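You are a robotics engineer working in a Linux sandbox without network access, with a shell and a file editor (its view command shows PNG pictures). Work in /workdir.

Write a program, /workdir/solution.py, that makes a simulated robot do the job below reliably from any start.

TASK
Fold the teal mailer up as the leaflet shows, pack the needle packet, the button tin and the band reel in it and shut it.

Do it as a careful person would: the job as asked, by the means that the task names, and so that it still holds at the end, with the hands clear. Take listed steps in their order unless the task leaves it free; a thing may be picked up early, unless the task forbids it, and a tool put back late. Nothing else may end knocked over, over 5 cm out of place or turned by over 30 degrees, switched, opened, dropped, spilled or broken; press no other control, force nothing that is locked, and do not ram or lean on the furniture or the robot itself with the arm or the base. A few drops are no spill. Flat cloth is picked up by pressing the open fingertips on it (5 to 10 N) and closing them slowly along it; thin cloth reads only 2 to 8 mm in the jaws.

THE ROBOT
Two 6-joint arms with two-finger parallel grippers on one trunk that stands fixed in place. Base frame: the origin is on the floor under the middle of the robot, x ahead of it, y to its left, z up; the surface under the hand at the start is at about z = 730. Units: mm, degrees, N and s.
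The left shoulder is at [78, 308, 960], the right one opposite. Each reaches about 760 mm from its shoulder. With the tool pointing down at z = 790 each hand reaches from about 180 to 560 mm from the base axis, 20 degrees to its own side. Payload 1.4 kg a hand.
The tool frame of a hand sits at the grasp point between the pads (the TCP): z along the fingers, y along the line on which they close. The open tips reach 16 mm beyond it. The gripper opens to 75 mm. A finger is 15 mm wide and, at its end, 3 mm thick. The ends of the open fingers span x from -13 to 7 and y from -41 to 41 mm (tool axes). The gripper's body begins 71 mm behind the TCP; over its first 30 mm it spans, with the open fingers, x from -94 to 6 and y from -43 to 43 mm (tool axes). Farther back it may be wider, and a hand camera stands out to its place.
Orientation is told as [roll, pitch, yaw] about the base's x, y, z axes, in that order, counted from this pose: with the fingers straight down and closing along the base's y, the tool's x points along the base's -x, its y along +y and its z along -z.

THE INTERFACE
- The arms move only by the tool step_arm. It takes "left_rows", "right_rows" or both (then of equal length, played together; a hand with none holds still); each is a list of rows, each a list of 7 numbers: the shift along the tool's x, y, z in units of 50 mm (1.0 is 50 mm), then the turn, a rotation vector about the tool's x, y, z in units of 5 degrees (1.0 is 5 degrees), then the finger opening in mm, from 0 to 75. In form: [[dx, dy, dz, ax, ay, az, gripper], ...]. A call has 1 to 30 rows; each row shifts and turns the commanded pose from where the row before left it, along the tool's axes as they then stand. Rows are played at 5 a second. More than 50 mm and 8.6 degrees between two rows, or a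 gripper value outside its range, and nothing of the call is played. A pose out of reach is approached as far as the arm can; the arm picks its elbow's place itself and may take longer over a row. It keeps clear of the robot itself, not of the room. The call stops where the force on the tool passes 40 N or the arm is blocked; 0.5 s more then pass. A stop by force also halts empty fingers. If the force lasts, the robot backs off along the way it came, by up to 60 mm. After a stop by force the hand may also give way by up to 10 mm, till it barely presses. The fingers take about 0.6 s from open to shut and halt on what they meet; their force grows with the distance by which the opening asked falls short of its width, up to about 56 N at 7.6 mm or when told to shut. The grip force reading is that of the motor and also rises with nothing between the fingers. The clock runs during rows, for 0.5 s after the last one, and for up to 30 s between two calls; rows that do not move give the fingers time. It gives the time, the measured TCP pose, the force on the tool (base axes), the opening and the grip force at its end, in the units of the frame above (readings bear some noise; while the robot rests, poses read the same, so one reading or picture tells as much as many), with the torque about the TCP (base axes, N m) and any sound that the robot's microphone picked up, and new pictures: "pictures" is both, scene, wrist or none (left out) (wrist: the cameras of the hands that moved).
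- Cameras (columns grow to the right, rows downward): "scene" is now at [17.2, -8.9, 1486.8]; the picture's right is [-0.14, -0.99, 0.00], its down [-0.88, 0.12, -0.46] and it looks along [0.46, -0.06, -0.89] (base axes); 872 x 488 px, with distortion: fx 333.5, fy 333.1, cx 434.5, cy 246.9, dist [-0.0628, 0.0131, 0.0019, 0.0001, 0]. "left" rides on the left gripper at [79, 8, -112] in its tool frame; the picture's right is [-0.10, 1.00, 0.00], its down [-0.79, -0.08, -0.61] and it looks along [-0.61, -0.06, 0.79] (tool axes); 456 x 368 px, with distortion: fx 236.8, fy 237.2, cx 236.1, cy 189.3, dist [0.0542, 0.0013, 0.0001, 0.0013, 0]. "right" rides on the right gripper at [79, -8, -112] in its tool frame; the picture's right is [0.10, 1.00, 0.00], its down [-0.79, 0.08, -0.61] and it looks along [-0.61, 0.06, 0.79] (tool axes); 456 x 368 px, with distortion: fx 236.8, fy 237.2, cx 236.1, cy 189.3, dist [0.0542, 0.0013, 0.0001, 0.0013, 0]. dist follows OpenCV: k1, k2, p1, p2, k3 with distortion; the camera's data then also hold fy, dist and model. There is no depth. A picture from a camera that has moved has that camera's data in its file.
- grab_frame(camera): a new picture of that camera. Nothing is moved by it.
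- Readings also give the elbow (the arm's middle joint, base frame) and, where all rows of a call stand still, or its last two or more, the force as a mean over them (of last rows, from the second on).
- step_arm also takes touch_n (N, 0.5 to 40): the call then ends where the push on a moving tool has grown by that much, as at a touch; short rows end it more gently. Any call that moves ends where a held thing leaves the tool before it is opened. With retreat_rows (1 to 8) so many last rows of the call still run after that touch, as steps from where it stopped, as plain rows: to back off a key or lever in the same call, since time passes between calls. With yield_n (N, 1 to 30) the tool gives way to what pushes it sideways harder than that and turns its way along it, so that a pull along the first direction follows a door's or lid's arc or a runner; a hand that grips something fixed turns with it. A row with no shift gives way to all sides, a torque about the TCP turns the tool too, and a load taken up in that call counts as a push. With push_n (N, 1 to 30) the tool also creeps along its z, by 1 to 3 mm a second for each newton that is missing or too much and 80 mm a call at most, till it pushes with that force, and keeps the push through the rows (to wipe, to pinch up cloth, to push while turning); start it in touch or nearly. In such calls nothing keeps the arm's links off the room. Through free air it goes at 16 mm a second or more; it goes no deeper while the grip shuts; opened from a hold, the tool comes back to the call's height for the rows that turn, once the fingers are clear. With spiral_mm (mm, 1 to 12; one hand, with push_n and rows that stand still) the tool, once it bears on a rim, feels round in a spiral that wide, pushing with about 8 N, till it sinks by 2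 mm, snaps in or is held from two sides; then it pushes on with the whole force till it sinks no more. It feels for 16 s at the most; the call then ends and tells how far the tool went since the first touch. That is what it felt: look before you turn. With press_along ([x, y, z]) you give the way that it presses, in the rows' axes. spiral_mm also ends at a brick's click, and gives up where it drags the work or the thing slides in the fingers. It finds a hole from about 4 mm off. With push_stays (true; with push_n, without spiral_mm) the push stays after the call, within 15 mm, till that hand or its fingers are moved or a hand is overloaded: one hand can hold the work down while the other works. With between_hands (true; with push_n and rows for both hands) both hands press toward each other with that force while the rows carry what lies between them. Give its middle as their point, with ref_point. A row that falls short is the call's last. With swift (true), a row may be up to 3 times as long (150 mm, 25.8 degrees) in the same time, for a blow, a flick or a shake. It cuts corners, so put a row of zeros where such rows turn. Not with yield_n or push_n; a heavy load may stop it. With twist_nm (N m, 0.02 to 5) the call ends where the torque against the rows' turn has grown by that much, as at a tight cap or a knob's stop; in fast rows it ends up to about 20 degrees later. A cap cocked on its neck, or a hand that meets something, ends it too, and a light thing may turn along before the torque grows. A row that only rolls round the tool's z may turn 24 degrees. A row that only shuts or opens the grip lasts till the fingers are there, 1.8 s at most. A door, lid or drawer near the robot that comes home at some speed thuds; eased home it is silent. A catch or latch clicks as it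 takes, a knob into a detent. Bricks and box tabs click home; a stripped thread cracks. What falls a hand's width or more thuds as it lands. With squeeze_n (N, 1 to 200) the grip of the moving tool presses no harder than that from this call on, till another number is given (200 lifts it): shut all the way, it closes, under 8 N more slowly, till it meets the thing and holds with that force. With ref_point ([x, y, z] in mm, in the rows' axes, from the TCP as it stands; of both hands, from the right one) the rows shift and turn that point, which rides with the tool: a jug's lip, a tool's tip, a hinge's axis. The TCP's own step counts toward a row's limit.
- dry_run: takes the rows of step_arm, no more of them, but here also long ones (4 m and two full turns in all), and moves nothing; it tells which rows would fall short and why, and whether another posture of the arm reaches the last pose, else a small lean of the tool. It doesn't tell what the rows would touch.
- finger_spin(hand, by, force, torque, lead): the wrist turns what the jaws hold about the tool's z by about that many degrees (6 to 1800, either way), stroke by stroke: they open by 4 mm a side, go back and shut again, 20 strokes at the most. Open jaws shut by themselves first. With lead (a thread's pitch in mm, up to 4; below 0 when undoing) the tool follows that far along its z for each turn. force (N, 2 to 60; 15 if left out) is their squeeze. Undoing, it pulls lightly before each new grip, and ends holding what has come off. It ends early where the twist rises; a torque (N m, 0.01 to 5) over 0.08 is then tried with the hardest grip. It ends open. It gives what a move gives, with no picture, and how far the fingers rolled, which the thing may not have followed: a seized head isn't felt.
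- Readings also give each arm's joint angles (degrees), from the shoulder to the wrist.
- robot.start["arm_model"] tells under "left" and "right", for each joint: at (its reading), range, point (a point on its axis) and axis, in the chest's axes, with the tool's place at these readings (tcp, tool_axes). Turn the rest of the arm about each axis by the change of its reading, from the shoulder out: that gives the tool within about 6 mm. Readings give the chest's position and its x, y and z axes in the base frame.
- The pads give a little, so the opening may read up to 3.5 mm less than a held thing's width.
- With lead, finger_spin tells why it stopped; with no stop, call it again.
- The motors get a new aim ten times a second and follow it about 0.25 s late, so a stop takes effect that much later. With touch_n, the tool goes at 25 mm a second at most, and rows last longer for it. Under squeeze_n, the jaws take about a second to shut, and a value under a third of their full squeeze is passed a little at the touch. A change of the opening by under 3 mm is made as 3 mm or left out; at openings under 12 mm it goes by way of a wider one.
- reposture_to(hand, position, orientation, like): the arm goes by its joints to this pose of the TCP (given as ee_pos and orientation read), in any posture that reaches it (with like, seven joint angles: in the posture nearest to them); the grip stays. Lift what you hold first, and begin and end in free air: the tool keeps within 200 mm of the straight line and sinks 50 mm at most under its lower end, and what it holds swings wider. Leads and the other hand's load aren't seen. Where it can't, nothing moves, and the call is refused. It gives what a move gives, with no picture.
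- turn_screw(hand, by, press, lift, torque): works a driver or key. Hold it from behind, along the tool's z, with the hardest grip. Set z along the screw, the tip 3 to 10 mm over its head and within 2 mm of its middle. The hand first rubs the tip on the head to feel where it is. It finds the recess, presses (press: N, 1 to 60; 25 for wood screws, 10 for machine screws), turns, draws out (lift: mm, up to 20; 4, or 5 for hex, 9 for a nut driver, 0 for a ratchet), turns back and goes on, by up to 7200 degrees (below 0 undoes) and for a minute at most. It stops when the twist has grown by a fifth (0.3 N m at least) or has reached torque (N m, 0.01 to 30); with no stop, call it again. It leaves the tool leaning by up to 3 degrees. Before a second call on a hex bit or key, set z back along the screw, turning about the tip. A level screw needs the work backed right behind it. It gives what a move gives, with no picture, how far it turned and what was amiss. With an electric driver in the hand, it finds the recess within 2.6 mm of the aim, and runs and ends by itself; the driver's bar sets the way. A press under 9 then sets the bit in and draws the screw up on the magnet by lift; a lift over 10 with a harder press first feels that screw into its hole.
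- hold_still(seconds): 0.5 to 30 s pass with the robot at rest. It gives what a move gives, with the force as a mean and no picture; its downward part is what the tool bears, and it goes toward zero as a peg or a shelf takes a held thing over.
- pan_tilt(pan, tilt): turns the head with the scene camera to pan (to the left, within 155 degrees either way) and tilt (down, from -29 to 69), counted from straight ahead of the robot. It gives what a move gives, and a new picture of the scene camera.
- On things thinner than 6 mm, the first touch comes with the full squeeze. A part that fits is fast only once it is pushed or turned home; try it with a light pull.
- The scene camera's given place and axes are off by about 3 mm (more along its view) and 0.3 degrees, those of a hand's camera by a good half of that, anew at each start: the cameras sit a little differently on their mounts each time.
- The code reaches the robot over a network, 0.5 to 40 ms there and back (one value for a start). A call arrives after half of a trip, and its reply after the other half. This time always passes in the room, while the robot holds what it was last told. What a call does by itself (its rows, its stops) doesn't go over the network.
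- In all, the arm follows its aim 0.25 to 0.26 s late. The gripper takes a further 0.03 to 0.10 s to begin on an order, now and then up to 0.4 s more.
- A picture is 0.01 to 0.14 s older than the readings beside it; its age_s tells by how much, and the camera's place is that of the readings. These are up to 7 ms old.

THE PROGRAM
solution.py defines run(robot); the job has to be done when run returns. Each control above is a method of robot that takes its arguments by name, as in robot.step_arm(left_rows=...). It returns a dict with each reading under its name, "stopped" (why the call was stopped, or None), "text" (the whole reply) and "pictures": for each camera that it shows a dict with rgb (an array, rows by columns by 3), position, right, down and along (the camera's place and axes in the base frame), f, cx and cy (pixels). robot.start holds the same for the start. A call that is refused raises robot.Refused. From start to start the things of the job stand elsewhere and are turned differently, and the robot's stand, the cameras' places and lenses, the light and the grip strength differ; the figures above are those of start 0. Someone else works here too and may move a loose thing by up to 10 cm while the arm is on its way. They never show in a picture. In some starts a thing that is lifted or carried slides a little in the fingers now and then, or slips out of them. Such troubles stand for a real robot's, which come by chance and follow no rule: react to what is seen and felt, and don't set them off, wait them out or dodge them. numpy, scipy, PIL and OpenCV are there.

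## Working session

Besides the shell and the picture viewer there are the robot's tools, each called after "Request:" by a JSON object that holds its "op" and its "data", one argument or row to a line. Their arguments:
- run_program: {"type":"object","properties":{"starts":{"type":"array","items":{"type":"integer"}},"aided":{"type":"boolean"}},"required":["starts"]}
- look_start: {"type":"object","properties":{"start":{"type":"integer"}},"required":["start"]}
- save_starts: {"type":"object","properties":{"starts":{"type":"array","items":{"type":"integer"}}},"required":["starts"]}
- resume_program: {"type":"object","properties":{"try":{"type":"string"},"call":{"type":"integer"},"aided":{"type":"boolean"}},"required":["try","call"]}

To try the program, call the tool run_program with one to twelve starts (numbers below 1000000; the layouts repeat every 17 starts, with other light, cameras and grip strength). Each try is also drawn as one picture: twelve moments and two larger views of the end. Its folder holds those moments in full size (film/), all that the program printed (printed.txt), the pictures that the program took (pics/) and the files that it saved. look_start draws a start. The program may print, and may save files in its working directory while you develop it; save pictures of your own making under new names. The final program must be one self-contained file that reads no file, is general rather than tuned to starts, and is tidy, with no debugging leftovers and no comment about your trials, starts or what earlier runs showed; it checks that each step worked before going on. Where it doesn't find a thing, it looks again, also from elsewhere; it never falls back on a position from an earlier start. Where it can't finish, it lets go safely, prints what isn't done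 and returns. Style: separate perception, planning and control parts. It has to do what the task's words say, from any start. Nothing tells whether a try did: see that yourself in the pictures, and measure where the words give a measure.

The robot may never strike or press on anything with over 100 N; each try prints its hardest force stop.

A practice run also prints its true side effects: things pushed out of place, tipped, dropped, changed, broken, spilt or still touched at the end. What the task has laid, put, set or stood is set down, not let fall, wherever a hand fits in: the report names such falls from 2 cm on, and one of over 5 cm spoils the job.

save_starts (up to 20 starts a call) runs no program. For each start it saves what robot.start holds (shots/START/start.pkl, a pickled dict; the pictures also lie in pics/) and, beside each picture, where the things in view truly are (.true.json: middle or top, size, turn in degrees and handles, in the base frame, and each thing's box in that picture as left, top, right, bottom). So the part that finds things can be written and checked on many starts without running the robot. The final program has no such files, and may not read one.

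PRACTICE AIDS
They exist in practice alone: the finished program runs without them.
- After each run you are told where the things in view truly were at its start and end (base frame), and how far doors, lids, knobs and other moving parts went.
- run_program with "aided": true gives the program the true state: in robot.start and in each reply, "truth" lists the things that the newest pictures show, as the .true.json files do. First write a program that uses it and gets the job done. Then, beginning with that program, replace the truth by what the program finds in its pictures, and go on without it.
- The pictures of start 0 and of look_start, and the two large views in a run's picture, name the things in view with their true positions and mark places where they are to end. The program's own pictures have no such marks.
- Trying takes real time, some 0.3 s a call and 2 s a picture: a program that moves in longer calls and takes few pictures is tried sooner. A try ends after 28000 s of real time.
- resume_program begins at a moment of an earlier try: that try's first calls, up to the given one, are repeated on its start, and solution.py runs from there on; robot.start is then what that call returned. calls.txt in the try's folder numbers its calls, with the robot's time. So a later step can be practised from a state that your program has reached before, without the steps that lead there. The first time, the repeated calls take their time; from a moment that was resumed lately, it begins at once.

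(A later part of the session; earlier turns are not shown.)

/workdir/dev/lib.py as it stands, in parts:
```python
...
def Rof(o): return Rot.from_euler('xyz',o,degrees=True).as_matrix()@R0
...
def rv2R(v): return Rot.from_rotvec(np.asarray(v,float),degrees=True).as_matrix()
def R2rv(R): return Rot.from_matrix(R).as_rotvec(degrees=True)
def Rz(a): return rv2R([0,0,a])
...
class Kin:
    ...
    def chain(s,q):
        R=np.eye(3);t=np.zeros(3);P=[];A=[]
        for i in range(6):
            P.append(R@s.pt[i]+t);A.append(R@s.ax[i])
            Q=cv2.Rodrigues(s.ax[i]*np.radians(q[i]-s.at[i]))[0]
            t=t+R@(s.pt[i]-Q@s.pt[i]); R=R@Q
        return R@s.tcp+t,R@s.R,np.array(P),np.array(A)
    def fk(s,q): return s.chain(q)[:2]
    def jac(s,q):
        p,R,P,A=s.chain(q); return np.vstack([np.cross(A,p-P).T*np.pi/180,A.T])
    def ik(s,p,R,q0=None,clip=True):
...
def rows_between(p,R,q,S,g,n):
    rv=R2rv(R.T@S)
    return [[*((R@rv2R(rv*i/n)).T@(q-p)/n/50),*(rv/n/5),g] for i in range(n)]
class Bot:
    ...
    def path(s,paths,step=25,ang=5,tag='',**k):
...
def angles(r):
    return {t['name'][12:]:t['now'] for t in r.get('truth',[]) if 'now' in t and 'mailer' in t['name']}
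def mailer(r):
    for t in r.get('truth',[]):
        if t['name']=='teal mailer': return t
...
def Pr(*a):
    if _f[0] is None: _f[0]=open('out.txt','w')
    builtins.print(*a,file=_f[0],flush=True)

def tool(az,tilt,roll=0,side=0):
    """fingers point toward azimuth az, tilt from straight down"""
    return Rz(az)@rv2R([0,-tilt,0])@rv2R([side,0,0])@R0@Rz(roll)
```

View /tmp/a.png

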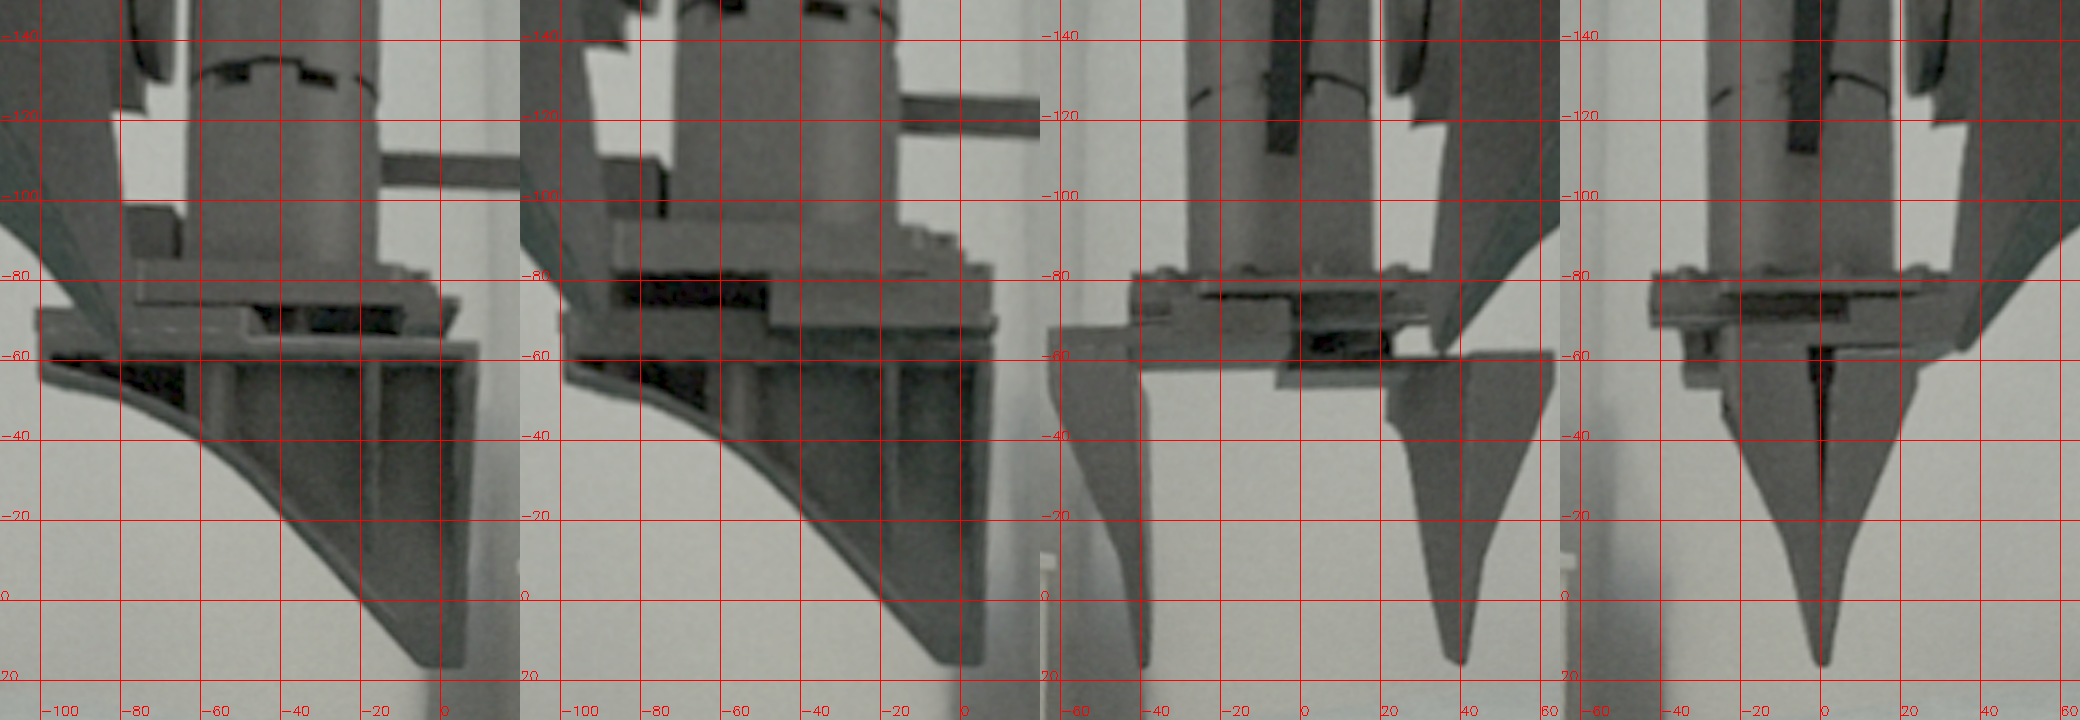

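```bash
cd /workdir; cat > /tmp/f.py <<'E'
import sys; sys.path.insert(0,'/workdir/dev')
from lib import *
np.set_printoptions(precision=2)
for run in['004_start14','004_start31']:
  L=pickle.load(open(f'runs/{run}/log.pkl','rb'))
  for h in('left','right'):
    K=Kin(L['start'],h); A=[];B=[];D=[];prev=None
    for e in L['log']:
        if e['tag']!=h: continue
        r=e['r']; q=np.array(r[h+'_joint angles'])[J]; qc,_=K.ik(*e['cmd'][h],q); qm,_=K.ik(np.array(r[h+'_ee_pos']),Rof(r[h+'_orientation']),q)
        Jm=K.jac(q); w=np.r_[np.array(r.get(h+'_mean force',r[h+'_wrist_force']))*180/np.pi/1000,r[h+'_moment']]
        if prev is not None: A.append(qc-qm);B.append(Jm.T@w); D.append(qc-prev)
        prev=qc
    A,B,D=map(np.array,(A,B,D))
    print(run,h)
    for j in range(6):
        k=np.polyfit(np.radians(A[:,j]),B[:,j],1); g=np.abs(D[:,j])>4
        f=np.polyfit(np.sign(D[g,j]),A[g,j],1)
        print('  J',j,'kp',k.round(2),'r',np.corrcoef(A[:,j],B[:,j])[0,1].round(2),'lag=sign*',f.round(2),'res',np.std(A[g,j]-np.polyval(f,np.sign(D[g,j]))).round(2))
E
python3 /tmp/f.py
```

```text
004_start14 left
  J 0 kp [-27.6   -0.02] r -0.56 lag=sign* [ 0.16 -0.  ] res 0.12
  J 1 kp [21.09  0.05] r 0.7 lag=sign* [0.62 0.03] res 0.28
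  J 2 kp [-43.34  -0.05] r -0.48 lag=sign* [ 0.34 -0.3 ] res 0.46
  J 3 kp [6.79 0.14] r 0.08 lag=sign* [0.21 0.13] res 0.35
  J 4 kp [1.01 0.02] r 0.07 lag=sign* [ 0.26 -0.04] res 0.11
  J 5 kp [-2.06 -0.02] r -0.16 lag=sign* [ 0.27 -0.11] res 0.16
004_start14 right
  J 0 kp [-18.82   0.03] r -0.48 lag=sign* [0.21 0.07] res 0.16
  J 1 kp [8.99 0.05] r 0.36 lag=sign* [0.66 0.1 ] res 0.29
  J 2 kp [-40.58  -0.16] r -0.51 lag=sign* [ 0.39 -0.27] res 0.44
  J 3 kp [14.36  0.03] r 0.15 lag=sign* [0.21 0.26] res 0.33
  J 4 kp [ 0.06 -0.  ] r 0.01 lag=sign* [0.34 0.16] res 0.22
  J 5 kp [-3.61 -0.01] r -0.31 lag=sign* [0.31 0.05] res 0.15
004_start31 left
  J 0 kp [-35.06   0.09] r -0.61 lag=sign* [0.17 0.13] res 0.06
  J 1 kp [13.48  0.13] r 0.48 lag=sign* [ 0.7  -0.01] res 0.17
  J 2 kp [-70.55   0.24] r -0.62 lag=sign* [0.32 0.02] res 0.27
  J 3 kp [6.   0.22] r 0.06 lag=sign* [ 0.27 -0.08] res 0.3
  J 4 kp [ 2.48 -0.  ] r 0.18 lag=sign* [0.26 0.07] res 0.15
  J 5 kp [-1.22 -0.01] r -0.1 lag=sign* [ 0.27 -0.01] res 0.14
004_start31 right
  J 0 kp [-39.96  -0.02] r -0.61 lag=sign* [0.16 0.01] res 0.08
  J 1 kp [14.26  0.19] r 0.43 lag=sign* [ 0.66 -0.09] res 0.2
  J 2 kp [-58.61   0.26] r -0.53 lag=sign* [0.31 0.03] res 0.36
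  J 3 kp [-10.61   0.26] r -0.09 lag=sign* [0.11 0.03] res 0.31
  J 4 kp [-1.27  0.02] r -0.13 lag=sign* [0.33 0.17] res 0.21
  J 5 kp [-1.15 -0.01] r -0.09 lag=sign* [0.34 0.01] res 0.12
```

```bash
cd /workdir; cat > dev/bot2.py <<'E'
from lib import *
OFF={'left':([-0.31,0.61,0.29,-2.15,1.62,0.78],[-8.15,-4.37,1.67],[-0.5,-0.5,-2.5]),'right':([0.71,0.87,-0.35,-1.35,1.36,-0.8],[-2.44,-0.69,3.25],[1,1.5,-1.5])}
LAG=np.array([.17,.66,.35,.2,.3,.3])
HH=('left','right')
SH={'front wall':'F','back wall':'B','lid':'Lid','tuck flap':'Tk','left front ear':'lfe','right front ear':'rfe','left back ear':'lbe','right back ear':'rbe','left outer wall':'lo','right outer wall':'ro','left wall top':'lt','right wall top':'rt','left inner wall':'li','right inner wall':'ri','left lid wing':'lw','right lid wing':'rw'}
class Bot2:
    def __init__(s,robot,prev=None):
        s.rb=robot; s.r=robot.start; s.log=[]; s.n=0; s.states={}
        if prev:
            run,n=prev; s.states=pickle.load(open(f'/workdir/runs/{run}/states.pkl','rb')); s.__dict__.update(s.states[n]); s.states={k:v for k,v in s.states.items() if k<=n}
            s.qc=dict(s.qc); s.qt=dict(s.qt); s.sg=dict(s.sg); s.g=dict(s.g)
        else:
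            s.K={h:Kin(robot.start,h) for h in HH}
            s.qc={h:s.qm(h) for h in HH}; s.qt=dict(s.qc); s.sg={h:np.zeros(6) for h in HH}; s.g={h:75. for h in HH}; s.see(s.r)
    def see(s,r):
        m=mailer(r)
        if m: s.M=Rz(m['yaw']); s.c=np.array([*m['centre'][:2],730.]); s.m=m
    def qm(s,h): return s.K[h].ik(np.array(s.r[h+'_ee_pos']),Rof(s.r[h+'_orientation']),np.array(s.r[h+'_joint angles'])[J],False)[0]
    def true(s,h,q):
        o=OFF[h]; p,R=s.K[h].fk(q+o[0]); return p+o[1]+R@o[2],R
    def inv(s,h,p,R,q0):
        o=OFF[h]; q,e=s.K[h].ik(p-o[1]-R@o[2],R,q0+o[0],False); q=q-o[0]; K=s.K[h]
        if e>1 or (q<K.rng[:,0]+2).any() or (q>K.rng[:,1]-2).any(): raise ValueError(f'unreachable {h} {p} {q} {e}')
        return q
    def tipoff(s,h,f,g=None):
        return np.array([0,f*((s.g[h] if g is None else g)/2+1),16.])
    def tip(s,h,f=0,target=False):
        p,R=s.true(h,s.qt[h] if target else s.qm(h)); return s.M.T@(p+R@s.tipoff(h,f)-s.c),s.M.T@R
    def rec(s,r,tag=''):
        s.r=r; s.n+=1; s.log.append(dict(r=r,tag=tag,n=s.n))
        if r.get('stopped'): Pr('   STOP',r['stopped'])
        for k in r:
            if not (k.startswith(('left_','right_','chest','head')) or k in('text','time','stopped','pictures','truth') or 'allow' in k): Pr('   NOTE',k,r[k])
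        s.keep()
    def keep(s):
        s.states[s.n]={k:(dict(v) if isinstance(v,dict) else v) for k,v in s.__dict__.items() if k in('K','qc','qt','sg','g','M','c','m','n')}
    def move(s,paths,step=20,ang=5,f=None,**k):
        """paths: hand -> [(tip in mailer frame, R in mailer frame, opening)]; f: hand -> finger (-1,0,1) the tip refers to"""
        Q={}
        for h,W in paths.items():
            ff=(f or {}).get(h,0); p,R=s.tip(h,ff,True); q=s.qt[h]; Q[h]=[]; g0=s.g[h]
            for w in W:
                p1=np.array(w[0],float) if w[0] is not None else p; R1=w[1] if len(w)>1 and w[1] is not None else R; g=w[2] if len(w)>2 else g0
                rv=R2rv(R.T@R1); n=int(max(1,np.ceil(np.linalg.norm(p1-p)/step-1e-3),np.ceil(np.linalg.norm(rv)/ang-1e-3),np.ceil(abs(g-g0)/15) if ff else 1))
                for i in range(1,n+1):
                    gi=g0+(g-g0)*i/n if ff else g
                    Ri=s.M@R@rv2R(rv*i/n); pi=s.c+s.M@(p+(p1-p)*i/n)-Ri@s.tipoff(h,ff,gi)
                    q=s.inv(h,pi,Ri,q); Q[h].append((q,gi))
                p,R,g0=p1,R1,g
        N=max(map(len,Q.values()))
        for h in Q: Q[h]+=[Q[h][-1]]*(N-len(Q[h]))
        pic=k.pop('pic',None)
        for i in range(0,N,30):
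            rows={}
            for h in Q:
                rows[h]=[]
                for q,g in Q[h][i:i+30]:
                    s.sg[h]=np.clip(s.sg[h]+(q-s.qt[h])/0.15,-1,1); qc=q+LAG*s.sg[h]
                    p,R=s.K[h].fk(s.qc[h]); p1,R1=s.K[h].fk(qc)
                    rows[h].append([float(x) for x in(*(R.T@(p1-p)/50),*(R2rv(R.T@R1)/5),g)]); s.qc[h]=qc; s.qt[h]=q; s.g[h]=g
            kk=dict(k)
            if pic and i+30>=N: kk['pictures']=pic
            r=s.rb.step_arm(**{h+'_rows':rows[h] for h in rows},**kk); s.rec(r)
            bad=[h for h in Q if r['stopped'] or any(x.startswith(h+' hand') for x in r)]
            for h in bad: s.qc[h]=s.qm(h); s.qt[h]=s.qm(h); s.sg[h]=np.zeros(6); s.keep()
            if bad: break
        for h in Q: s.show(h,(f or {}).get(h,0))
        if pic: s.tell(r)
        return r
    def go(s,h,*W,f=0,**k): return s.move({h:list(W)},f={h:f},**k)
    def show(s,h,f=0):
        p,R=s.tip(h,f); t,T=s.tip(h,f,True)
        Pr(f'#{s.n} {h[0]} tip',p,'err',p-t,'F',(s.M.T@s.r[h+'_wrist_force']).round(0),'o',s.r[h+'_opening'])
    def tell(s,r):
        m=mailer(r); d=''
        if m: d=f"{s.M.T@(m['centre']-s.c)} {m['yaw']-s.m['yaw']} tilt {m['tilt']}"
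        Pr('     ',d,' '.join(f'{SH[k]}={v:.0f}' for k,v in sorted(angles(r).items()) if abs(v)>.9))
    def look(s,cam='scene',update=False):
        r=s.rb.grab_frame(camera=cam); s.n+=1; s.log.append(dict(r=r,tag='grab',n=s.n,state=s.r)); s.tell(r)
        if update: s.see(r)
        s.keep(); return r
    def save(s):
        pickle.dump(dict(start=s.rb.start,log=s.log),open('log.pkl','wb')); pickle.dump(s.states,open('states.pkl','wb'))
def T(az,tilt,roll=0,side=0):
    """tool in the mailer frame; az counted from +Y toward -X (left)"""
    return tool(az+90,tilt,roll,side)
def runner(fn,prev=None):
    def run(robot):
        b=Bot2(robot,prev)
        try: fn(b)
        except Exception:
            import traceback; Pr(traceback.format_exc()[-700:])
        finally: b.save()
    return run
E
cat > dev/sheet.py <<'E'
import sys,pickle,glob,numpy as np,cv2
from PIL import Image
run=sorted(glob.glob(f'/workdir/runs/{sys.argv[1]}*'))[-1]; L=pickle.load(open(run+'/log.pkl','rb'))
sel=[int(a) for a in sys.argv[3:]]; cams=sys.argv[2]; ims=[]
for e in L['log']:
    if sel and e['n'] not in sel: continue
    for c,p in e['r'].get('pictures',{}).items():
        if c[0] not in cams: continue
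        im=p['rgb']
        if c=='scene': im=cv2.resize(im[110:390,265:612],(456,368),interpolation=cv2.INTER_CUBIC)
        else: im=im[::-1,::-1]
        im=(255*(im/255)**.7).astype(np.uint8).copy(); cv2.putText(im,f"{e['n']}{c[0]}",(4,20),0,.7,(255,255,0),2); ims.append(im)
ims=ims[-16:]
w=min(4,len(ims))
while len(ims)%w: ims.append(ims[0]*0)
Image.fromarray(np.vstack([np.hstack(ims[i:i+w]) for i in range(0,len(ims),w)])).save('/tmp/a.png')
E
cat > solution.py <<'E'
import sys; sys.path.insert(0,'/workdir/dev')
from bot2 import *
def main(b):
    b.move({'left':[([-50,10,60],T(-70,35),0)],'right':[([150,-150,120],T(30,30),0)]},step=35,ang=8)
    for z in (15,8,4,0,-4,-8,-12): b.go('left',([-50,10,z],),step=8)
    R=T(25,40)
    b.go('right',([45,-132,40],R),pic='both')
    for z in (8,3,0,-2): b.go('right',([45,-130,z],),step=8)
    for y in (-120,-116,-112): b.go('right',([45,y,-1],),step=4)
    b.look('right')
    for y,z in ((-110,6),(-107,14),(-102,22),(-92,32),(-75,42),(-57,48)): b.go('right',([45,y,z],),step=4,pic='both')
    b.go('right',([45,-100,48],),step=8,pic='both')
    b.go('right',([45,-40,46],),step=8,pic='both')
    b.go('right',([45,-100,48],),step=8,pic='both')
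    b.go('right',([45,-50,48],),([45,-22,38],),step=8,pic='both')
    b.go('right',([45,-50,48],),([45,-100,48],),step=8,pic='both')
    b.rec(b.rb.hold_still(seconds=20)); b.look('right')
run=runner(main)
E
```

```text
(no output)
```

Request:
{"op": "run_program", "data": {
  "starts": [14],
  "aided": true
}}

```text
start 14: the program ran to its end; ended at 43 s after 30 calls; force stops 0; side effects: none; picture: runs/006_start14/film.png
truly, at the start (base frame, mm): teal mailer middle [373.0, -12.0, 731.0], turned -94.0 degrees; needle packet middle [395.0, -305.0, 738.0], turned -67.0 degrees; teal mailer inside top [377.0, -13.0, 733.0], turned -94.0 degrees; button tin middle [302.0, 300.0, 738.0], turned -44.0 degrees; band reel middle [483.0, -226.0, 738.0], turned -127.0 degrees; teal mailer left front ear middle [298.0, 108.0, 731.0], turned to -0.0 degrees (shut 90.0, open 0.0); teal mailer left outer wall middle [382.0, 112.0, 731.0], turned to -0.0 degrees (shut 90.0, open 0.0); teal mailer front wall middle [288.0, -6.0, 731.0], turned to 0.0 degrees (shut 90.0, open 0.0); teal mailer left wall top middle [385.0, 147.0, 731.0], turned to 0.0 degrees (shut 90.0, open 0.0); teal mailer left inner wall middle [388.0, 181.0, 731.0], turned to 0.0 degrees (shut 90.0, open 0.0); teal mailer left back ear middle [465.0, 95.0, 731.0], turned to 0.0 degrees (shut 90.0, open 0.0); teal mailer back wall middle [458.0, -19.0, 731.0], turned to -0.0 degrees (shut 90.0, open 0.0); teal mailer right front ear middle [280.0, -119.0, 731.0], turned to -0.0 degrees (shut 90.0, open 0.0); teal mailer right outer wall middle [363.0, -137.0, 731.0], turned to -0.0 degrees (shut 90.0, open 0.0); teal mailer left lid wing middle [550.0, 79.0, 731.0], turned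 to 0.0 degrees (shut 90.0, open 0.0); teal mailer lid middle [542.0, -26.0, 731.0], turned to -0.0 degrees (shut 90.0, open 0.0)
truly, at the end (base frame, mm): teal mailer middle [373.0, -12.0, 731.0], turned -94.0 degrees; needle packet middle [395.0, -305.0, 738.0], turned -67.0 degrees; teal mailer inside top [377.0, -13.0, 733.0], turned -94.0 degrees; button tin middle [302.0, 300.0, 738.0], turned -44.0 degrees; band reel middle [483.0, -226.0, 738.0], turned -127.0 degrees; teal mailer left outer wall middle [382.0, 112.0, 731.0], turned to -0.0 degrees (shut 90.0, open 0.0); teal mailer left front ear middle [298.0, 108.0, 731.0], turned to -0.0 degrees (shut 90.0, open 0.0); teal mailer left wall top middle [385.0, 147.0, 731.0], turned to 0.0 degrees (shut 90.0, open 0.0); teal mailer front wall middle [288.0, -6.0, 731.0], turned to 0.0 degrees (shut 90.0, open 0.0); teal mailer left inner wall middle [388.0, 181.0, 731.0], turned to 0.0 degrees (shut 90.0, open 0.0); teal mailer left back ear middle [465.0, 95.0, 731.0], turned to 0.0 degrees (shut 90.0, open 0.0); teal mailer back wall middle [458.0, -19.0, 731.0], turned to -0.0 degrees (shut 90.0, open 0.0); teal mailer right front ear middle [280.0, -119.0, 731.0], turned to -0.0 degrees (shut 90.0, open 0.0); teal mailer right outer wall middle [363.0, -137.0, 731.0], turned to -0.0 degrees (shut 90.0, open 0.0); teal mailer left lid wing middle [550.0, 79.0, 731.0], turned to 0.0 degrees (shut 90.0, open 0.0); teal mailer lid middle [542.0, -26.0, 731.0], turned to -0.0 degrees (shut 90.0, open 0.0)
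truly, parts that move: teal mailer left front ear turns from 90 (shut) to 0 (open) degrees: -0 at the start, -0 to -0 on the way, -0 at the end; teal mailer left outer wall turns from 90 (shut) to 0 (open) degrees: -0 at the start, -0 to -0 on the way, -0 at the end; teal mailer front wall turns from 90 (shut) to 0 (open) degrees: 0 at the start, 0 to 0 on the way, 0 at the end; teal mailer left wall top turns from 90 (shut) to 0 (open) degrees: 0 at the start, 0 to 0 on the way, 0 at the end; teal mailer left inner wall turns from 90 (shut) to 0 (open) degrees: 0 at the start, 0 to 0 on the way, 0 at the end; teal mailer left back ear turns from 90 (shut) to 0 (open) degrees: 0 at the start, 0 to 0 on the way, 0 at the end; teal mailer back wall turns from 90 (shut) to 0 (open) degrees: -0 at the start, -0 to -0 on the way, -0 at the end; teal mailer right front ear turns from 90 (shut) to 0 (open) degrees: -0 at the start, -0 to -0 on the way, -0 at the end
```

```bash
cd /workdir; cat runs/006*/out.txt; python3 dev/sheet.py 006 sr
```

```text
   NOTE right hand out of reach, approached as far as the arm can row 7 (row 7: the arm would meet the robot's body; short by 24.0 mm and 3.0 degrees)
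#1 l tip [-61.7 -12.1 107.9] err [-11.7 -22.1  47.9] F [1. 2. 0.] o 0.0
#1 r tip [ 297.  -125.1  185. ] err [0. 0. 0.] F [-1.  1. -0.] o 0.0
#2 l tip [-67.  -21.9  64.2] err [-17.  -31.9  49.2] F [-0.  0.  2.] o 0.0
#3 l tip [-68.5 -24.4  56.7] err [-18.5 -34.4  48.7] F [-0.  1.  1.] o 0.0
#4 l tip [-68.5 -24.4  53.6] err [-18.5 -34.4  49.6] F [-1.  0.  1.] o 0.0
#5 l tip [-69.  -25.6  49.6] err [-19.  -35.6  49.6] F [ 0. -0.  0.] o 0.0
#6 l tip [-69.1 -26.6  45.4] err [-19.1 -36.6  49.4] F [1. 1. 0.] o 0.0
#7 l tip [-68.4 -26.7  41.4] err [-18.4 -36.7  49.4] F [-0. -1.  2.] o 0.0
#8 l tip [-69.7 -27.4  37.9] err [-19.7 -37.4  49.9] F [0. 1. 2.] o 0.0
   NOTE right hand out of reach, approached as far as the arm can row 1 (row 1: the arm would meet the robot's body; short by 19.0 mm and 2.0 degrees)
#9 r tip [ 296.8 -125.3  184.7] err [0. 0. 0.] F [0. 1. 0.] o 0.0
      [0. 0. 1.] 0.0 tilt 0 
   NOTE right hand out of reach, approached as far as the arm can row 1 (row 1: the arm would meet the robot's body; short by 10.0 mm and 1.0 degrees)
#10 r tip [ 296.8 -125.4  184.7] err [0. 0. 0.] F [1. 1. 2.] o 0.0
   NOTE right hand out of reach, approached as far as the arm can row 1 (row 1: the arm would meet the robot's body; short by 10.0 mm and 1.0 degrees)
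#11 r tip [ 296.8 -125.4  184.6] err [0. 0. 0.] F [1. 1. 1.] o 0.0
   NOTE right hand out of reach, approached as far as the arm can row 1 (row 1: the arm would meet the robot's body; short by 10.0 mm and 1.0 degrees)
#12 r tip [ 296.8 -125.4  184.6] err [0. 0. 0.] F [0. 1. 1.] o 0.0
   NOTE right hand out of reach, approached as far as the arm can row 1 (row 1: the arm would meet the robot's body; short by 10.0 mm and 1.0 degrees)
#13 r tip [ 296.8 -125.4  184.6] err [0. 0. 0.] F [0. 1. 1.] o 0.0
   NOTE right hand out of reach, approached as far as the arm can row 1 (row 1: the arm would meet the robot's body; short by 5.0 mm and 1.0 degrees)
#14 r tip [ 296.8 -125.5  184.5] err [0. 0. 0.] F [1. 2. 1.] o 0.0
   NOTE right hand out of reach, approached as far as the arm can row 1 (row 1: the arm would meet the robot's body; short by 6.0 mm and 1.0 degrees)
#15 r tip [ 296.8 -125.5  184.5] err [0. 0. 0.] F [ 1.  1. -0.] o 0.0
   NOTE right hand out of reach, approached as far as the arm can row 1 (row 1: the arm would meet the robot's body; short by 5.0 mm and 1.0 degrees)
#16 r tip [ 296.8 -125.5  184.5] err [0. 0. 0.] F [-0.  1.  0.] o 0.0
      [0. 0. 1.] 0.0 tilt 0 
   NOTE right hand out of reach, approached as far as the arm can row 1 (row 1: the arm would meet the robot's body; short by 6.0 mm and 1.0 degrees)
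#18 r tip [ 296.8 -125.5  184.5] err [0. 0. 0.] F [-0.  1.  0.] o 0.0
      [0. 0. 1.] 0.0 tilt 0 
   NOTE right hand out of reach, approached as far as the arm can row 1 (row 1: the arm would meet the robot's body; short by 7.0 mm and 1.0 degrees)
#19 r tip [ 296.9 -125.8  184.4] err [0. 0. 0.] F [-0.  1.  2.] o 0.0
      [0. 0. 1.] 0.0 tilt 0 
   NOTE right hand out of reach, approached as far as the arm can row 1 (row 1: the arm would meet the robot's body; short by 6.0 mm and 1.0 degrees)
#20 r tip [ 296.9 -125.8  184.4] err [0. 0. 0.] F [-0.  1.  1.] o 0.0
      [0. 0. 1.] 0.0 tilt 0 
   NOTE right hand out of reach, approached as far as the arm can row 1 (row 1: the arm would meet the robot's body; short by 5.0 mm and 1.0 degrees)
#21 r tip [ 296.9 -125.8  184.4] err [0. 0. 0.] F [0. 1. 0.] o 0.0
      [0. 0. 1.] 0.0 tilt 0 
   NOTE right hand out of reach, approached as far as the arm can row 1 (row 1: the arm would meet the robot's body; short by 6.0 mm and 1.0 degrees)
#22 r tip [ 296.9 -125.8  184.4] err [0. 0. 0.] F [ 1. -0.  1.] o 0.0
      [0. 0. 1.] 0.0 tilt 0 
   NOTE right hand out of reach, approached as far as the arm can row 1 (row 1: the arm would meet the robot's body; short by 6.0 mm and 1.0 degrees)
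#23 r tip [ 296.9 -125.9  184.4] err [0. 0. 0.] F [ 1.  1. -0.] o 0.0
      [0. 0. 1.] 0.0 tilt 0 
   NOTE right hand out of reach, approached as far as the arm can row 1 (row 1: the arm would meet the robot's body; short by 10.0 mm and 1.0 degrees)
#24 r tip [ 296.9 -125.9  184.3] err [0. 0. 0.] F [1. 1. 1.] o 0.0
      [0. 0. 1.] 0.0 tilt 0 
   NOTE right hand out of reach, approached as far as the arm can row 1 (row 1: the arm would meet the robot's body; short by 9.0 mm and 1.0 degrees)
#25 r tip [ 296.9 -125.9  184.3] err [0. 0. 0.] F [1. 0. 0.] o 0.0
      [0. 0. 1.] 0.0 tilt 0 
   NOTE right hand out of reach, approached as far as the arm can row 1 (row 1: the arm would meet the robot's body; short by 10.0 mm and 1.0 degrees)
#26 r tip [ 296.9 -125.9  184.3] err [0. 0. 0.] F [1. 1. 1.] o 0.0
      [0. 0. 1.] 0.0 tilt 0 
   NOTE right hand out of reach, approached as far as the arm can row 1 (row 1: the arm would meet the robot's body; short by 9.0 mm and 1.0 degrees)
#27 r tip [ 296.9 -125.9  184.3] err [0. 0. 0.] F [0. 0. 0.] o 0.0
      [0. 0. 1.] 0.0 tilt 0 
   NOTE right hand out of reach, approached as far as the arm can row 1 (row 1: the arm would meet the robot's body; short by 10.0 mm and 1.0 degrees)
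#28 r tip [ 296.9 -126.   184.3] err [0. 0. 0.] F [ 0. -0.  1.] o 0.0
      [0. 0. 1.] 0.0 tilt 0 
      [0. 0. 1.] 0.0 tilt 0 
```

View /tmp/a.png

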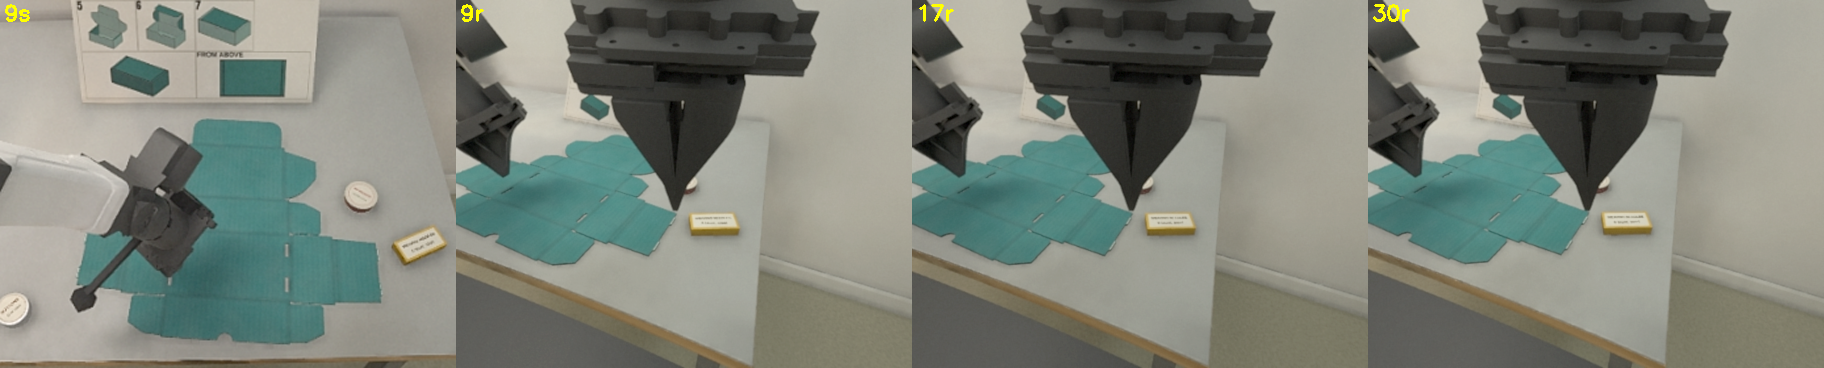

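```bash
cd /workdir; python3 - <<'E'
s=open('dev/bot2.py').read()
s=s.replace("            if bad: break\n","            if bad and not r['stopped']: raise ValueError('short')\n            if bad: break\n")
open('dev/bot2.py','w').write(s)
s=open('solution.py').read()
s=s.replace("'right':[([150,-150,120],T(30,30),0)]","'right':[([280,0,180],T(10,10),0),([130,-60,120],T(40,25),0)]")
s=s.replace("R=T(25,40)","R=T(35,35)")
open('solution.py','w').write(s)
E
```

```text
(no output)
```

Request:
{"op": "run_program", "data": {
  "starts": [14],
  "aided": true
}}

```text
start 14: the program ran to its end; ended at 10 s after 9 calls; force stops 0; side effects: parcel is still touched; picture: runs/007_start14/film.png
truly, at the start (base frame, mm): teal mailer middle [373.0, -12.0, 731.0], turned -94.0 degrees; needle packet middle [395.0, -305.0, 738.0], turned -67.0 degrees; teal mailer inside top [377.0, -13.0, 733.0], turned -94.0 degrees; button tin middle [302.0, 300.0, 738.0], turned -44.0 degrees; band reel middle [483.0, -226.0, 738.0], turned -127.0 degrees; teal mailer left front ear middle [298.0, 108.0, 731.0], turned to -0.0 degrees (shut 90.0, open 0.0); teal mailer left outer wall middle [382.0, 112.0, 731.0], turned to -0.0 degrees (shut 90.0, open 0.0); teal mailer front wall middle [288.0, -6.0, 731.0], turned to 0.0 degrees (shut 90.0, open 0.0); teal mailer left wall top middle [385.0, 147.0, 731.0], turned to 0.0 degrees (shut 90.0, open 0.0); teal mailer left inner wall middle [388.0, 181.0, 731.0], turned to 0.0 degrees (shut 90.0, open 0.0); teal mailer left back ear middle [465.0, 95.0, 731.0], turned to 0.0 degrees (shut 90.0, open 0.0); teal mailer back wall middle [458.0, -19.0, 731.0], turned to -0.0 degrees (shut 90.0, open 0.0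); teal mailer right front ear middle [280.0, -119.0, 731.0], turned to -0.0 degrees (shut 90.0, open 0.0); teal mailer right outer wall middle [363.0, -137.0, 731.0], turned to -0.0 degrees (shut 90.0, open 0.0); teal mailer left lid wing middle [550.0, 79.0, 731.0], turned to 0.0 degrees (shut 90.0, open 0.0); teal mailer lid middle [542.0, -26.0, 731.0], turned to -0.0 degrees (shut 90.0, open 0.0)
truly, at the end (base frame, mm): teal mailer middle [378.0, -18.0, 731.0], turned -95.0 degrees; needle packet middle [395.0, -305.0, 738.0], turned -67.0 degrees; teal mailer inside top [382.0, -19.0, 733.0], turned -95.0 degrees; button tin middle [302.0, 300.0, 738.0], turned -44.0 degrees; band reel middle [483.0, -226.0, 738.0], turned -127.0 degrees; teal mailer left outer wall middle [388.0, 106.0, 731.0], turned to 0.0 degrees (shut 90.0, open 0.0); teal mailer right front ear middle [285.0, -125.0, 732.0], turned to -0.0 degrees (shut 90.0, open 0.0); teal mailer left back ear middle [471.0, 88.0, 732.0], turned to 0.0 degrees (shut 90.0, open 0.0); teal mailer back wall middle [463.0, -25.0, 731.0], turned to 0.0 degrees (shut 90.0, open 0.0); teal mailer left wall top middle [391.0, 141.0, 732.0], turned to -0.0 degrees (shut 90.0, open 0.0); teal mailer left front ear middle [303.0, 102.0, 732.0], turned to 0.0 degrees (shut 90.0, open 0.0); teal mailer front wall middle [293.0, -11.0, 732.0], turned to 0.0 degrees (shut 90.0, open 0.0); teal mailer left inner wall middle [394.0, 175.0, 732.0], turned to -0.0 degrees (shut 90.0, open 0.0); teal mailer right outer wall middle [368.0, -143.0, 732.0], turned to 0.1 degrees (shut 90.0, open 0.0); teal mailer right wall top middle [365.0, -178.0, 732.0], turned to 0.0 degrees (shut 90.0, open 0.0); teal mailer left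 lid wing middle [556.0, 73.0, 732.0], turned to 0.0 degrees (shut 90.0, open 0.0)
truly, parts that move: teal mailer left front ear turns from 90 (shut) to 0 (open) degrees: -0 at the start, -0 to -0 on the way, 0 at the end; teal mailer left outer wall turns from 90 (shut) to 0 (open) degrees: -0 at the start, -0 to -0 on the way, 0 at the end; teal mailer front wall turns from 90 (shut) to 0 (open) degrees: 0 at the start, 0 to 0 on the way, 0 at the end; teal mailer left wall top turns from 90 (shut) to 0 (open) degrees: 0 at the start, 0 to 0 on the way, -0 at the end; teal mailer left inner wall turns from 90 (shut) to 0 (open) degrees: 0 at the start, 0 to 0 on the way, -0 at the end; teal mailer left back ear turns from 90 (shut) to 0 (open) degrees: 0 at the start, 0 to 0 on the way, 0 at the end; teal mailer back wall turns from 90 (shut) to 0 (open) degrees: -0 at the start, -0 to -0 on the way, 0 at the end; teal mailer right front ear turns from 90 (shut) to 0 (open) degrees: -0 at the start, -0 to -0 on the way, -0 at the end
```

```bash
cd /workdir; cat runs/007*/out.txt; python3 dev/sheet.py 007 r
```

```text
#1 l tip [-51.4   8.1  58.1] err [-1.4 -1.9 -1.9] F [0. 1. 0.] o 0.0
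#1 r tip [130.4 -63.  120.3] err [ 0.4 -3.   0.3] F [-0.  1.  1.] o 0.0
#2 l tip [-50.9   8.3  14. ] err [-0.9 -1.7 -1. ] F [0. 0. 2.] o 0.0
#3 l tip [-51.3   7.9   6.3] err [-1.3 -2.1 -1.7] F [1. 0. 0.] o 0.0
#4 l tip [-51.4   8.6   4.1] err [-1.4 -1.4  0.1] F [-0. -2.  2.] o 0.0
#5 l tip [-50.2  10.1   4.1] err [-0.2  0.1  4.1] F [-1. -2.  4.] o 0.0
#6 l tip [-48.3  11.3   3.9] err [1.7 1.3 7.9] F [-2. -2.  9.] o 0.0
#7 l tip [-46.4  13.4   3.7] err [ 3.6  3.4 11.7] F [-2. -4.  8.] o 0.0
#8 l tip [-44.4  14.9   3.3] err [ 5.6  4.9 15.3] F [-4. -5. 11.] o 0.0
   NOTE right hand out of reach, approached as far as the arm can row 5 (row 5: the arm would meet the robot's body; short by 17.0 mm and 1.0 degrees)
Traceback (most recent call last):
  File "/workdir/dev/bot2.py", line 91, in run
    try: fn(b)
         ~~^^^
  File "solution.py", line 7, in main
    b.go('right',([45,-132,40],R),pic='both')
    ~~~~^^^^^^^^^^^^^^^^^^^^^^^^^^^^^^^^^^^^^
  File "/workdir/dev/bot2.py", line 71, in go
    def go(s,h,*W,f=0,**k): return s.move({h:list(W)},f={h:f},**k)
                                   ~~~~~~^^^^^^^^^^^^^^^^^^^^^^^^^
  File "/workdir/dev/bot2.py", line 66, in move
    if bad and not r['stopped']: raise ValueError('short')
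                                 ^^^^^^^^^^^^^^^^^^^^^^^^^
ValueError: short
```

View /tmp/a.png

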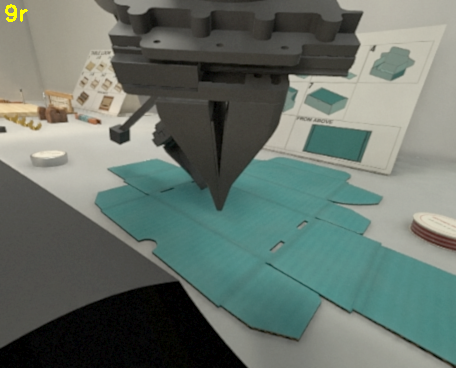

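```bash
cd /workdir; cat > solution.py <<'E'
import sys; sys.path.insert(0,'/workdir/dev')
from bot2 import *
def main(b):
    rng=np.random.default_rng(0); D=[]
    b.move({'left':[([-420,0,220],T(0,10),0)],'right':[([280,0,180],T(10,10),0),([130,30,120],T(40,25),0)]},step=35,ang=8)
    def probe(h,n,sample,tag):
        K=b.K[h]; p0,R0_=K.fk(b.qc[h]); k=0; t=time.time()
        while k<n:
            p,R=sample(); q=b.qc[h]; rv=R2rv(R0_.T@R); ok=True; Q=[]
            for u in np.linspace(0,1,21)[1:]:
                q,e=K.ik(p0+(p-p0)*u,R0_@rv2R(rv*u),q); Q.append(q)
                if e>.5 or (q<K.rng[:,0]+2).any() or (q>K.rng[:,1]-2).any(): ok=False;break
            if not ok: continue
            k+=1; rows=[[float(x) for x in w] for w in rows_between(p0,R0_,p,R,0,20)]
            r=b.rb.dry_run(**{h+'_rows':rows}); D.append(dict(h=h,tag=tag,Q=np.array(Q),other=b.qc['left'],text=r['text']))
        Pr(tag,time.time()-t)
    probe('right',400,lambda:(np.array([rng.uniform(130,330),rng.uniform(-400,120),rng.uniform(745,930)]),tool(rng.uniform(-30,130),rng.uniform(-15,75),rng.uniform(-110,110))),'body')
    b.go('right',([200,30,140],))
    for i,w in enumerate([([-50,0,40],T(-70,35),0),([-20,0,40],T(-45,10,60),0),([-60,0,60],T(-90,50,-80),75)]):
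        b.go('left',w,step=35,ang=8)
        probe('right',130,lambda:(np.array([rng.uniform(280,500),rng.uniform(-80,100),rng.uniform(745,880)]),tool(rng.uniform(0,120),rng.uniform(-10,55),rng.uniform(-110,110))),'arm%d'%i)
    pickle.dump((b.K,D),open('dry.pkl','wb'))
run=runner(main)
E
```

```text
(no output)
```

Request:
{"op": "run_program", "data": {
  "starts": [14],
  "aided": true
}}

```text
start 14: the program ran to its end; ended at 25 s after 795 calls; force stops 0; side effects: none; picture: runs/008_start14/film.png
truly, at the start (base frame, mm): teal mailer middle [373.0, -12.0, 731.0], turned -94.0 degrees; needle packet middle [395.0, -305.0, 738.0], turned -67.0 degrees; teal mailer inside top [377.0, -13.0, 733.0], turned -94.0 degrees; button tin middle [302.0, 300.0, 738.0], turned -44.0 degrees; band reel middle [483.0, -226.0, 738.0], turned -127.0 degrees; teal mailer left front ear middle [298.0, 108.0, 731.0], turned to -0.0 degrees (shut 90.0, open 0.0); teal mailer left outer wall middle [382.0, 112.0, 731.0], turned to -0.0 degrees (shut 90.0, open 0.0); teal mailer front wall middle [288.0, -6.0, 731.0], turned to 0.0 degrees (shut 90.0, open 0.0); teal mailer left wall top middle [385.0, 147.0, 731.0], turned to 0.0 degrees (shut 90.0, open 0.0); teal mailer left inner wall middle [388.0, 181.0, 731.0], turned to 0.0 degrees (shut 90.0, open 0.0); teal mailer left back ear middle [465.0, 95.0, 731.0], turned to 0.0 degrees (shut 90.0, open 0.0); teal mailer back wall middle [458.0, -19.0, 731.0], turned to -0.0 degrees (shut 90.0, open 0.0); teal mailer right front ear middle [280.0, -119.0, 731.0], turned to -0.0 degrees (shut 90.0, open 0.0); teal mailer right outer wall middle [363.0, -137.0, 731.0], turned to -0.0 degrees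 (shut 90.0, open 0.0); teal mailer left lid wing middle [550.0, 79.0, 731.0], turned to 0.0 degrees (shut 90.0, open 0.0); teal mailer lid middle [542.0, -26.0, 731.0], turned to -0.0 degrees (shut 90.0, open 0.0)
truly, at the end (base frame, mm): teal mailer middle [373.0, -12.0, 731.0], turned -94.0 degrees; needle packet middle [395.0, -305.0, 738.0], turned -67.0 degrees; teal mailer inside top [377.0, -13.0, 733.0], turned -94.0 degrees; button tin middle [302.0, 300.0, 738.0], turned -44.0 degrees; band reel middle [483.0, -226.0, 738.0], turned -127.0 degrees; teal mailer left outer wall middle [382.0, 112.0, 731.0], turned to -0.0 degrees (shut 90.0, open 0.0); teal mailer left wall top middle [385.0, 147.0, 731.0], turned to 0.0 degrees (shut 90.0, open 0.0); teal mailer left front ear middle [298.0, 108.0, 731.0], turned to -0.0 degrees (shut 90.0, open 0.0); teal mailer left back ear middle [465.0, 95.0, 731.0], turned to 0.0 degrees (shut 90.0, open 0.0); teal mailer front wall middle [288.0, -6.0, 731.0], turned to 0.0 degrees (shut 90.0, open 0.0); teal mailer back wall middle [458.0, -19.0, 731.0], turned to -0.0 degrees (shut 90.0, open 0.0); teal mailer left inner wall middle [388.0, 181.0, 731.0], turned to 0.0 degrees (shut 90.0, open 0.0); teal mailer right inner wall middle [357.0, -206.0, 731.0], turned to 0.0 degrees (shut 90.0, open 0.0); teal mailer right wall top middle [360.0, -172.0, 731.0], turned to 0.0 degrees (shut 90.0, open 0.0); teal mailer right outer wall middle [363.0, -137.0, 731.0], turned to -0.0 degrees (shut 90.0, open 0.0); teal mailer left lid wing middle [550.0, 79.0, 731.0], turned to 0.0 degrees (shut 90.0, open 0.0)
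truly, parts that move: teal mailer left front ear turns from 90 (shut) to 0 (open) degrees: -0 at the start, -0 to -0 on the way, -0 at the end; teal mailer left outer wall turns from 90 (shut) to 0 (open) degrees: -0 at the start, -0 to -0 on the way, -0 at the end; teal mailer front wall turns from 90 (shut) to 0 (open) degrees: 0 at the start, 0 to 0 on the way, 0 at the end; teal mailer left wall top turns from 90 (shut) to 0 (open) degrees: 0 at the start, 0 to 0 on the way, 0 at the end; teal mailer left inner wall turns from 90 (shut) to 0 (open) degrees: 0 at the start, 0 to 0 on the way, 0 at the end; teal mailer left back ear turns from 90 (shut) to 0 (open) degrees: 0 at the start, 0 to 0 on the way, 0 at the end; teal mailer back wall turns from 90 (shut) to 0 (open) degrees: -0 at the start, -0 to -0 on the way, -0 at the end; teal mailer right front ear turns from 90 (shut) to 0 (open) degrees: -0 at the start, -0 to -0 on the way, -0 at the end
```

```bash
cd /workdir; cat runs/008*/out.txt; python3 - <<'E'
import sys; sys.path.insert(0,'/workdir/dev')
from lib import *
import re,collections
K,D=pickle.load(open('runs/008_start14/dry.pkl','rb'))
for k,v in collections.Counter((d['tag'][:3],re.sub(r'[\d.]+','#',d['text'])[:170]) for d in D).most_common(12): print(v,k)
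print([d['text'] for d in D if 'short' in d['text']][:2])
E
```

```text
#1 l tip [-421.9   -1.9  217.4] err [-1.9 -1.9 -2.6] F [ 1. -1. -1.] o 0.0
#1 r tip [131.   26.2 119.9] err [ 1.  -3.8 -0.1] F [ 1. -1.  0.] o 0.0
body 48.6016891002655
#2 r tip [199.2  29.8 142.5] err [-0.8 -0.2  2.5] F [-1.  4. -1.] o 0.0
#3 l tip [-50.8  -2.1  39.2] err [-0.8 -2.1 -0.8] F [-2. -2.  2.] o 0.0
arm0 16.360345125198364
#4 l tip [-20.9  -0.1  39.2] err [-0.9 -0.1 -0.8] F [-1. -2.  1.] o 0.0
arm1 28.06760048866272
#5 l tip [-60.   -1.1  57.7] err [-0.  -1.1 -2.3] F [-0.  3.  0.] o 75.0
arm2 14.181093692779541
269 ('bod', 'every row is in reach')
199 ('arm', 'every row is in reach')
19 ('arm', 'right hand would fall short: row #, #, #, #, #, #, #, #, #, #, #, #, #, #, # (row #: the arm would meet the other arm; short by # mm and # degrees; no clear posture reach')
18 ('arm', 'right hand would fall short: row #, #, #, #, #, #, #, #, #, #, #, #, #, #, #, # (row #: the arm would meet the other arm; short by # mm and # degrees; no clear posture re')
17 ('bod', "right hand would fall short: row #, #, # (row #: the arm would meet the robot's body; short by # mm and # degrees; no clear posture reaches the last pose from here)")
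17 ('arm', 'right hand would fall short: row #, #, #, #, #, #, #, #, #, #, #, #, #, # (row #: the arm would meet the other arm; short by # mm and # degrees; no clear posture reaches ')
14 ('bod', "right hand would fall short: row #, # (row #: the arm would meet the robot's body; short by # mm and # degrees; no clear posture reaches the last pose from here; it does ")
14 ('bod', "right hand would fall short: row # (row #: the arm would meet the robot's body; short by # mm and # degrees; no clear posture reaches the last pose from here; it does wit")
14 ('arm', 'right hand would fall short: row # (row #: the arm would meet the other arm; short by # mm and # degrees; no clear posture reaches the last pose from here; it does with t')
12 ('arm', 'right hand would fall short: row #, #, #, #, #, #, #, #, #, #, #, #, # (row #: the arm would meet the other arm; short by # mm and # degrees; no clear posture reaches the')
11 ('bod', "right hand would fall short: row #, #, #, #, # (row #: the arm would meet the robot's body; short by # mm and # degrees; no clear posture reaches the last pose from here)")
11 ('bod', "right hand would fall short: row #, #, #, # (row #: the arm would meet the robot's body; short by # mm and # degrees; no clear posture reaches the last pose from here)")
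["right hand would fall short: row 17, 18, 19, 20 (row 17: the arm would meet the robot's body; short by 3.0 mm and 1.0 degrees; no clear posture reaches the last pose from here; it does with the tool turned by [-4.0, 12.0, -8.0] degrees about the base axes)", "right hand would fall short: row 19, 20 (row 19: the arm would meet the robot's body; short by 11.0 mm and 3.0 degrees; no clear posture reaches the last pose from here; it does with the tool turned by [-3.0, 15.0, -2.0] degrees about the base axes)"]
```

```bash
cd /workdir; cat > /tmp/d.py <<'E'
import sys; sys.path.insert(0,'/workdir/dev')
from lib import *
import re
from PIL import Image
K,D=pickle.load(open('runs/008_start14/dry.pkl','rb'))
def pts(h,q):
    p,R,P,A=K[h].chain(q); w=p+R@[-44,0,-167]
    return dict(tip=p,cam=p+R@[79,8 if h=='left' else -8,-112],palm=p+R@[-44,0,-80],w=w,j4=P[3],j5=P[4],el=P[2])
B=[];OK=[]
for d in D:
    m=re.search(r'\(row (\d+): (.*?);',d['text']); k=int(m.group(1))-1 if m else 20
    if d['tag']=='body':
        OK+=[pts('right',q) for q in d['Q'][max(0,k-6):k]]
        if m and 'body' in m.group(2): B.append(pts('right',d['Q'][k]))
print(len(B))
ims=[]
for n in('cam','palm','w','j4'):
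  col=[]
  for ax in(1,2):
    im=np.full((450,350,3),255,np.uint8)
    f=lambda p:(int(p[0]),int(100-p[1]) if ax==1 else int(1150-p[2]))
    for x in range(0,350,50): cv2.line(im,(x,0),(x,450),(220,220,220))
    for y in range(0,450,50): cv2.line(im,(0,y),(350,y),(220,220,220)); cv2.putText(im,str(100-y if ax==1 else 1150-y),(0,y+12),0,.4,(0,0,0))
    for o in OK: cv2.circle(im,f(o[n]),1,(0,180,0),-1)
    for o in B: cv2.circle(im,f(o[n]),2,(255,0,0),-1)
    cv2.putText(im,n,(280,20),0,.6,(0,0,0)); col.append(im)
  ims.append(np.vstack(col))
Image.fromarray(np.hstack(ims)).save('/tmp/a.png')
E
python3 /tmp/d.py
```

```text
131
```

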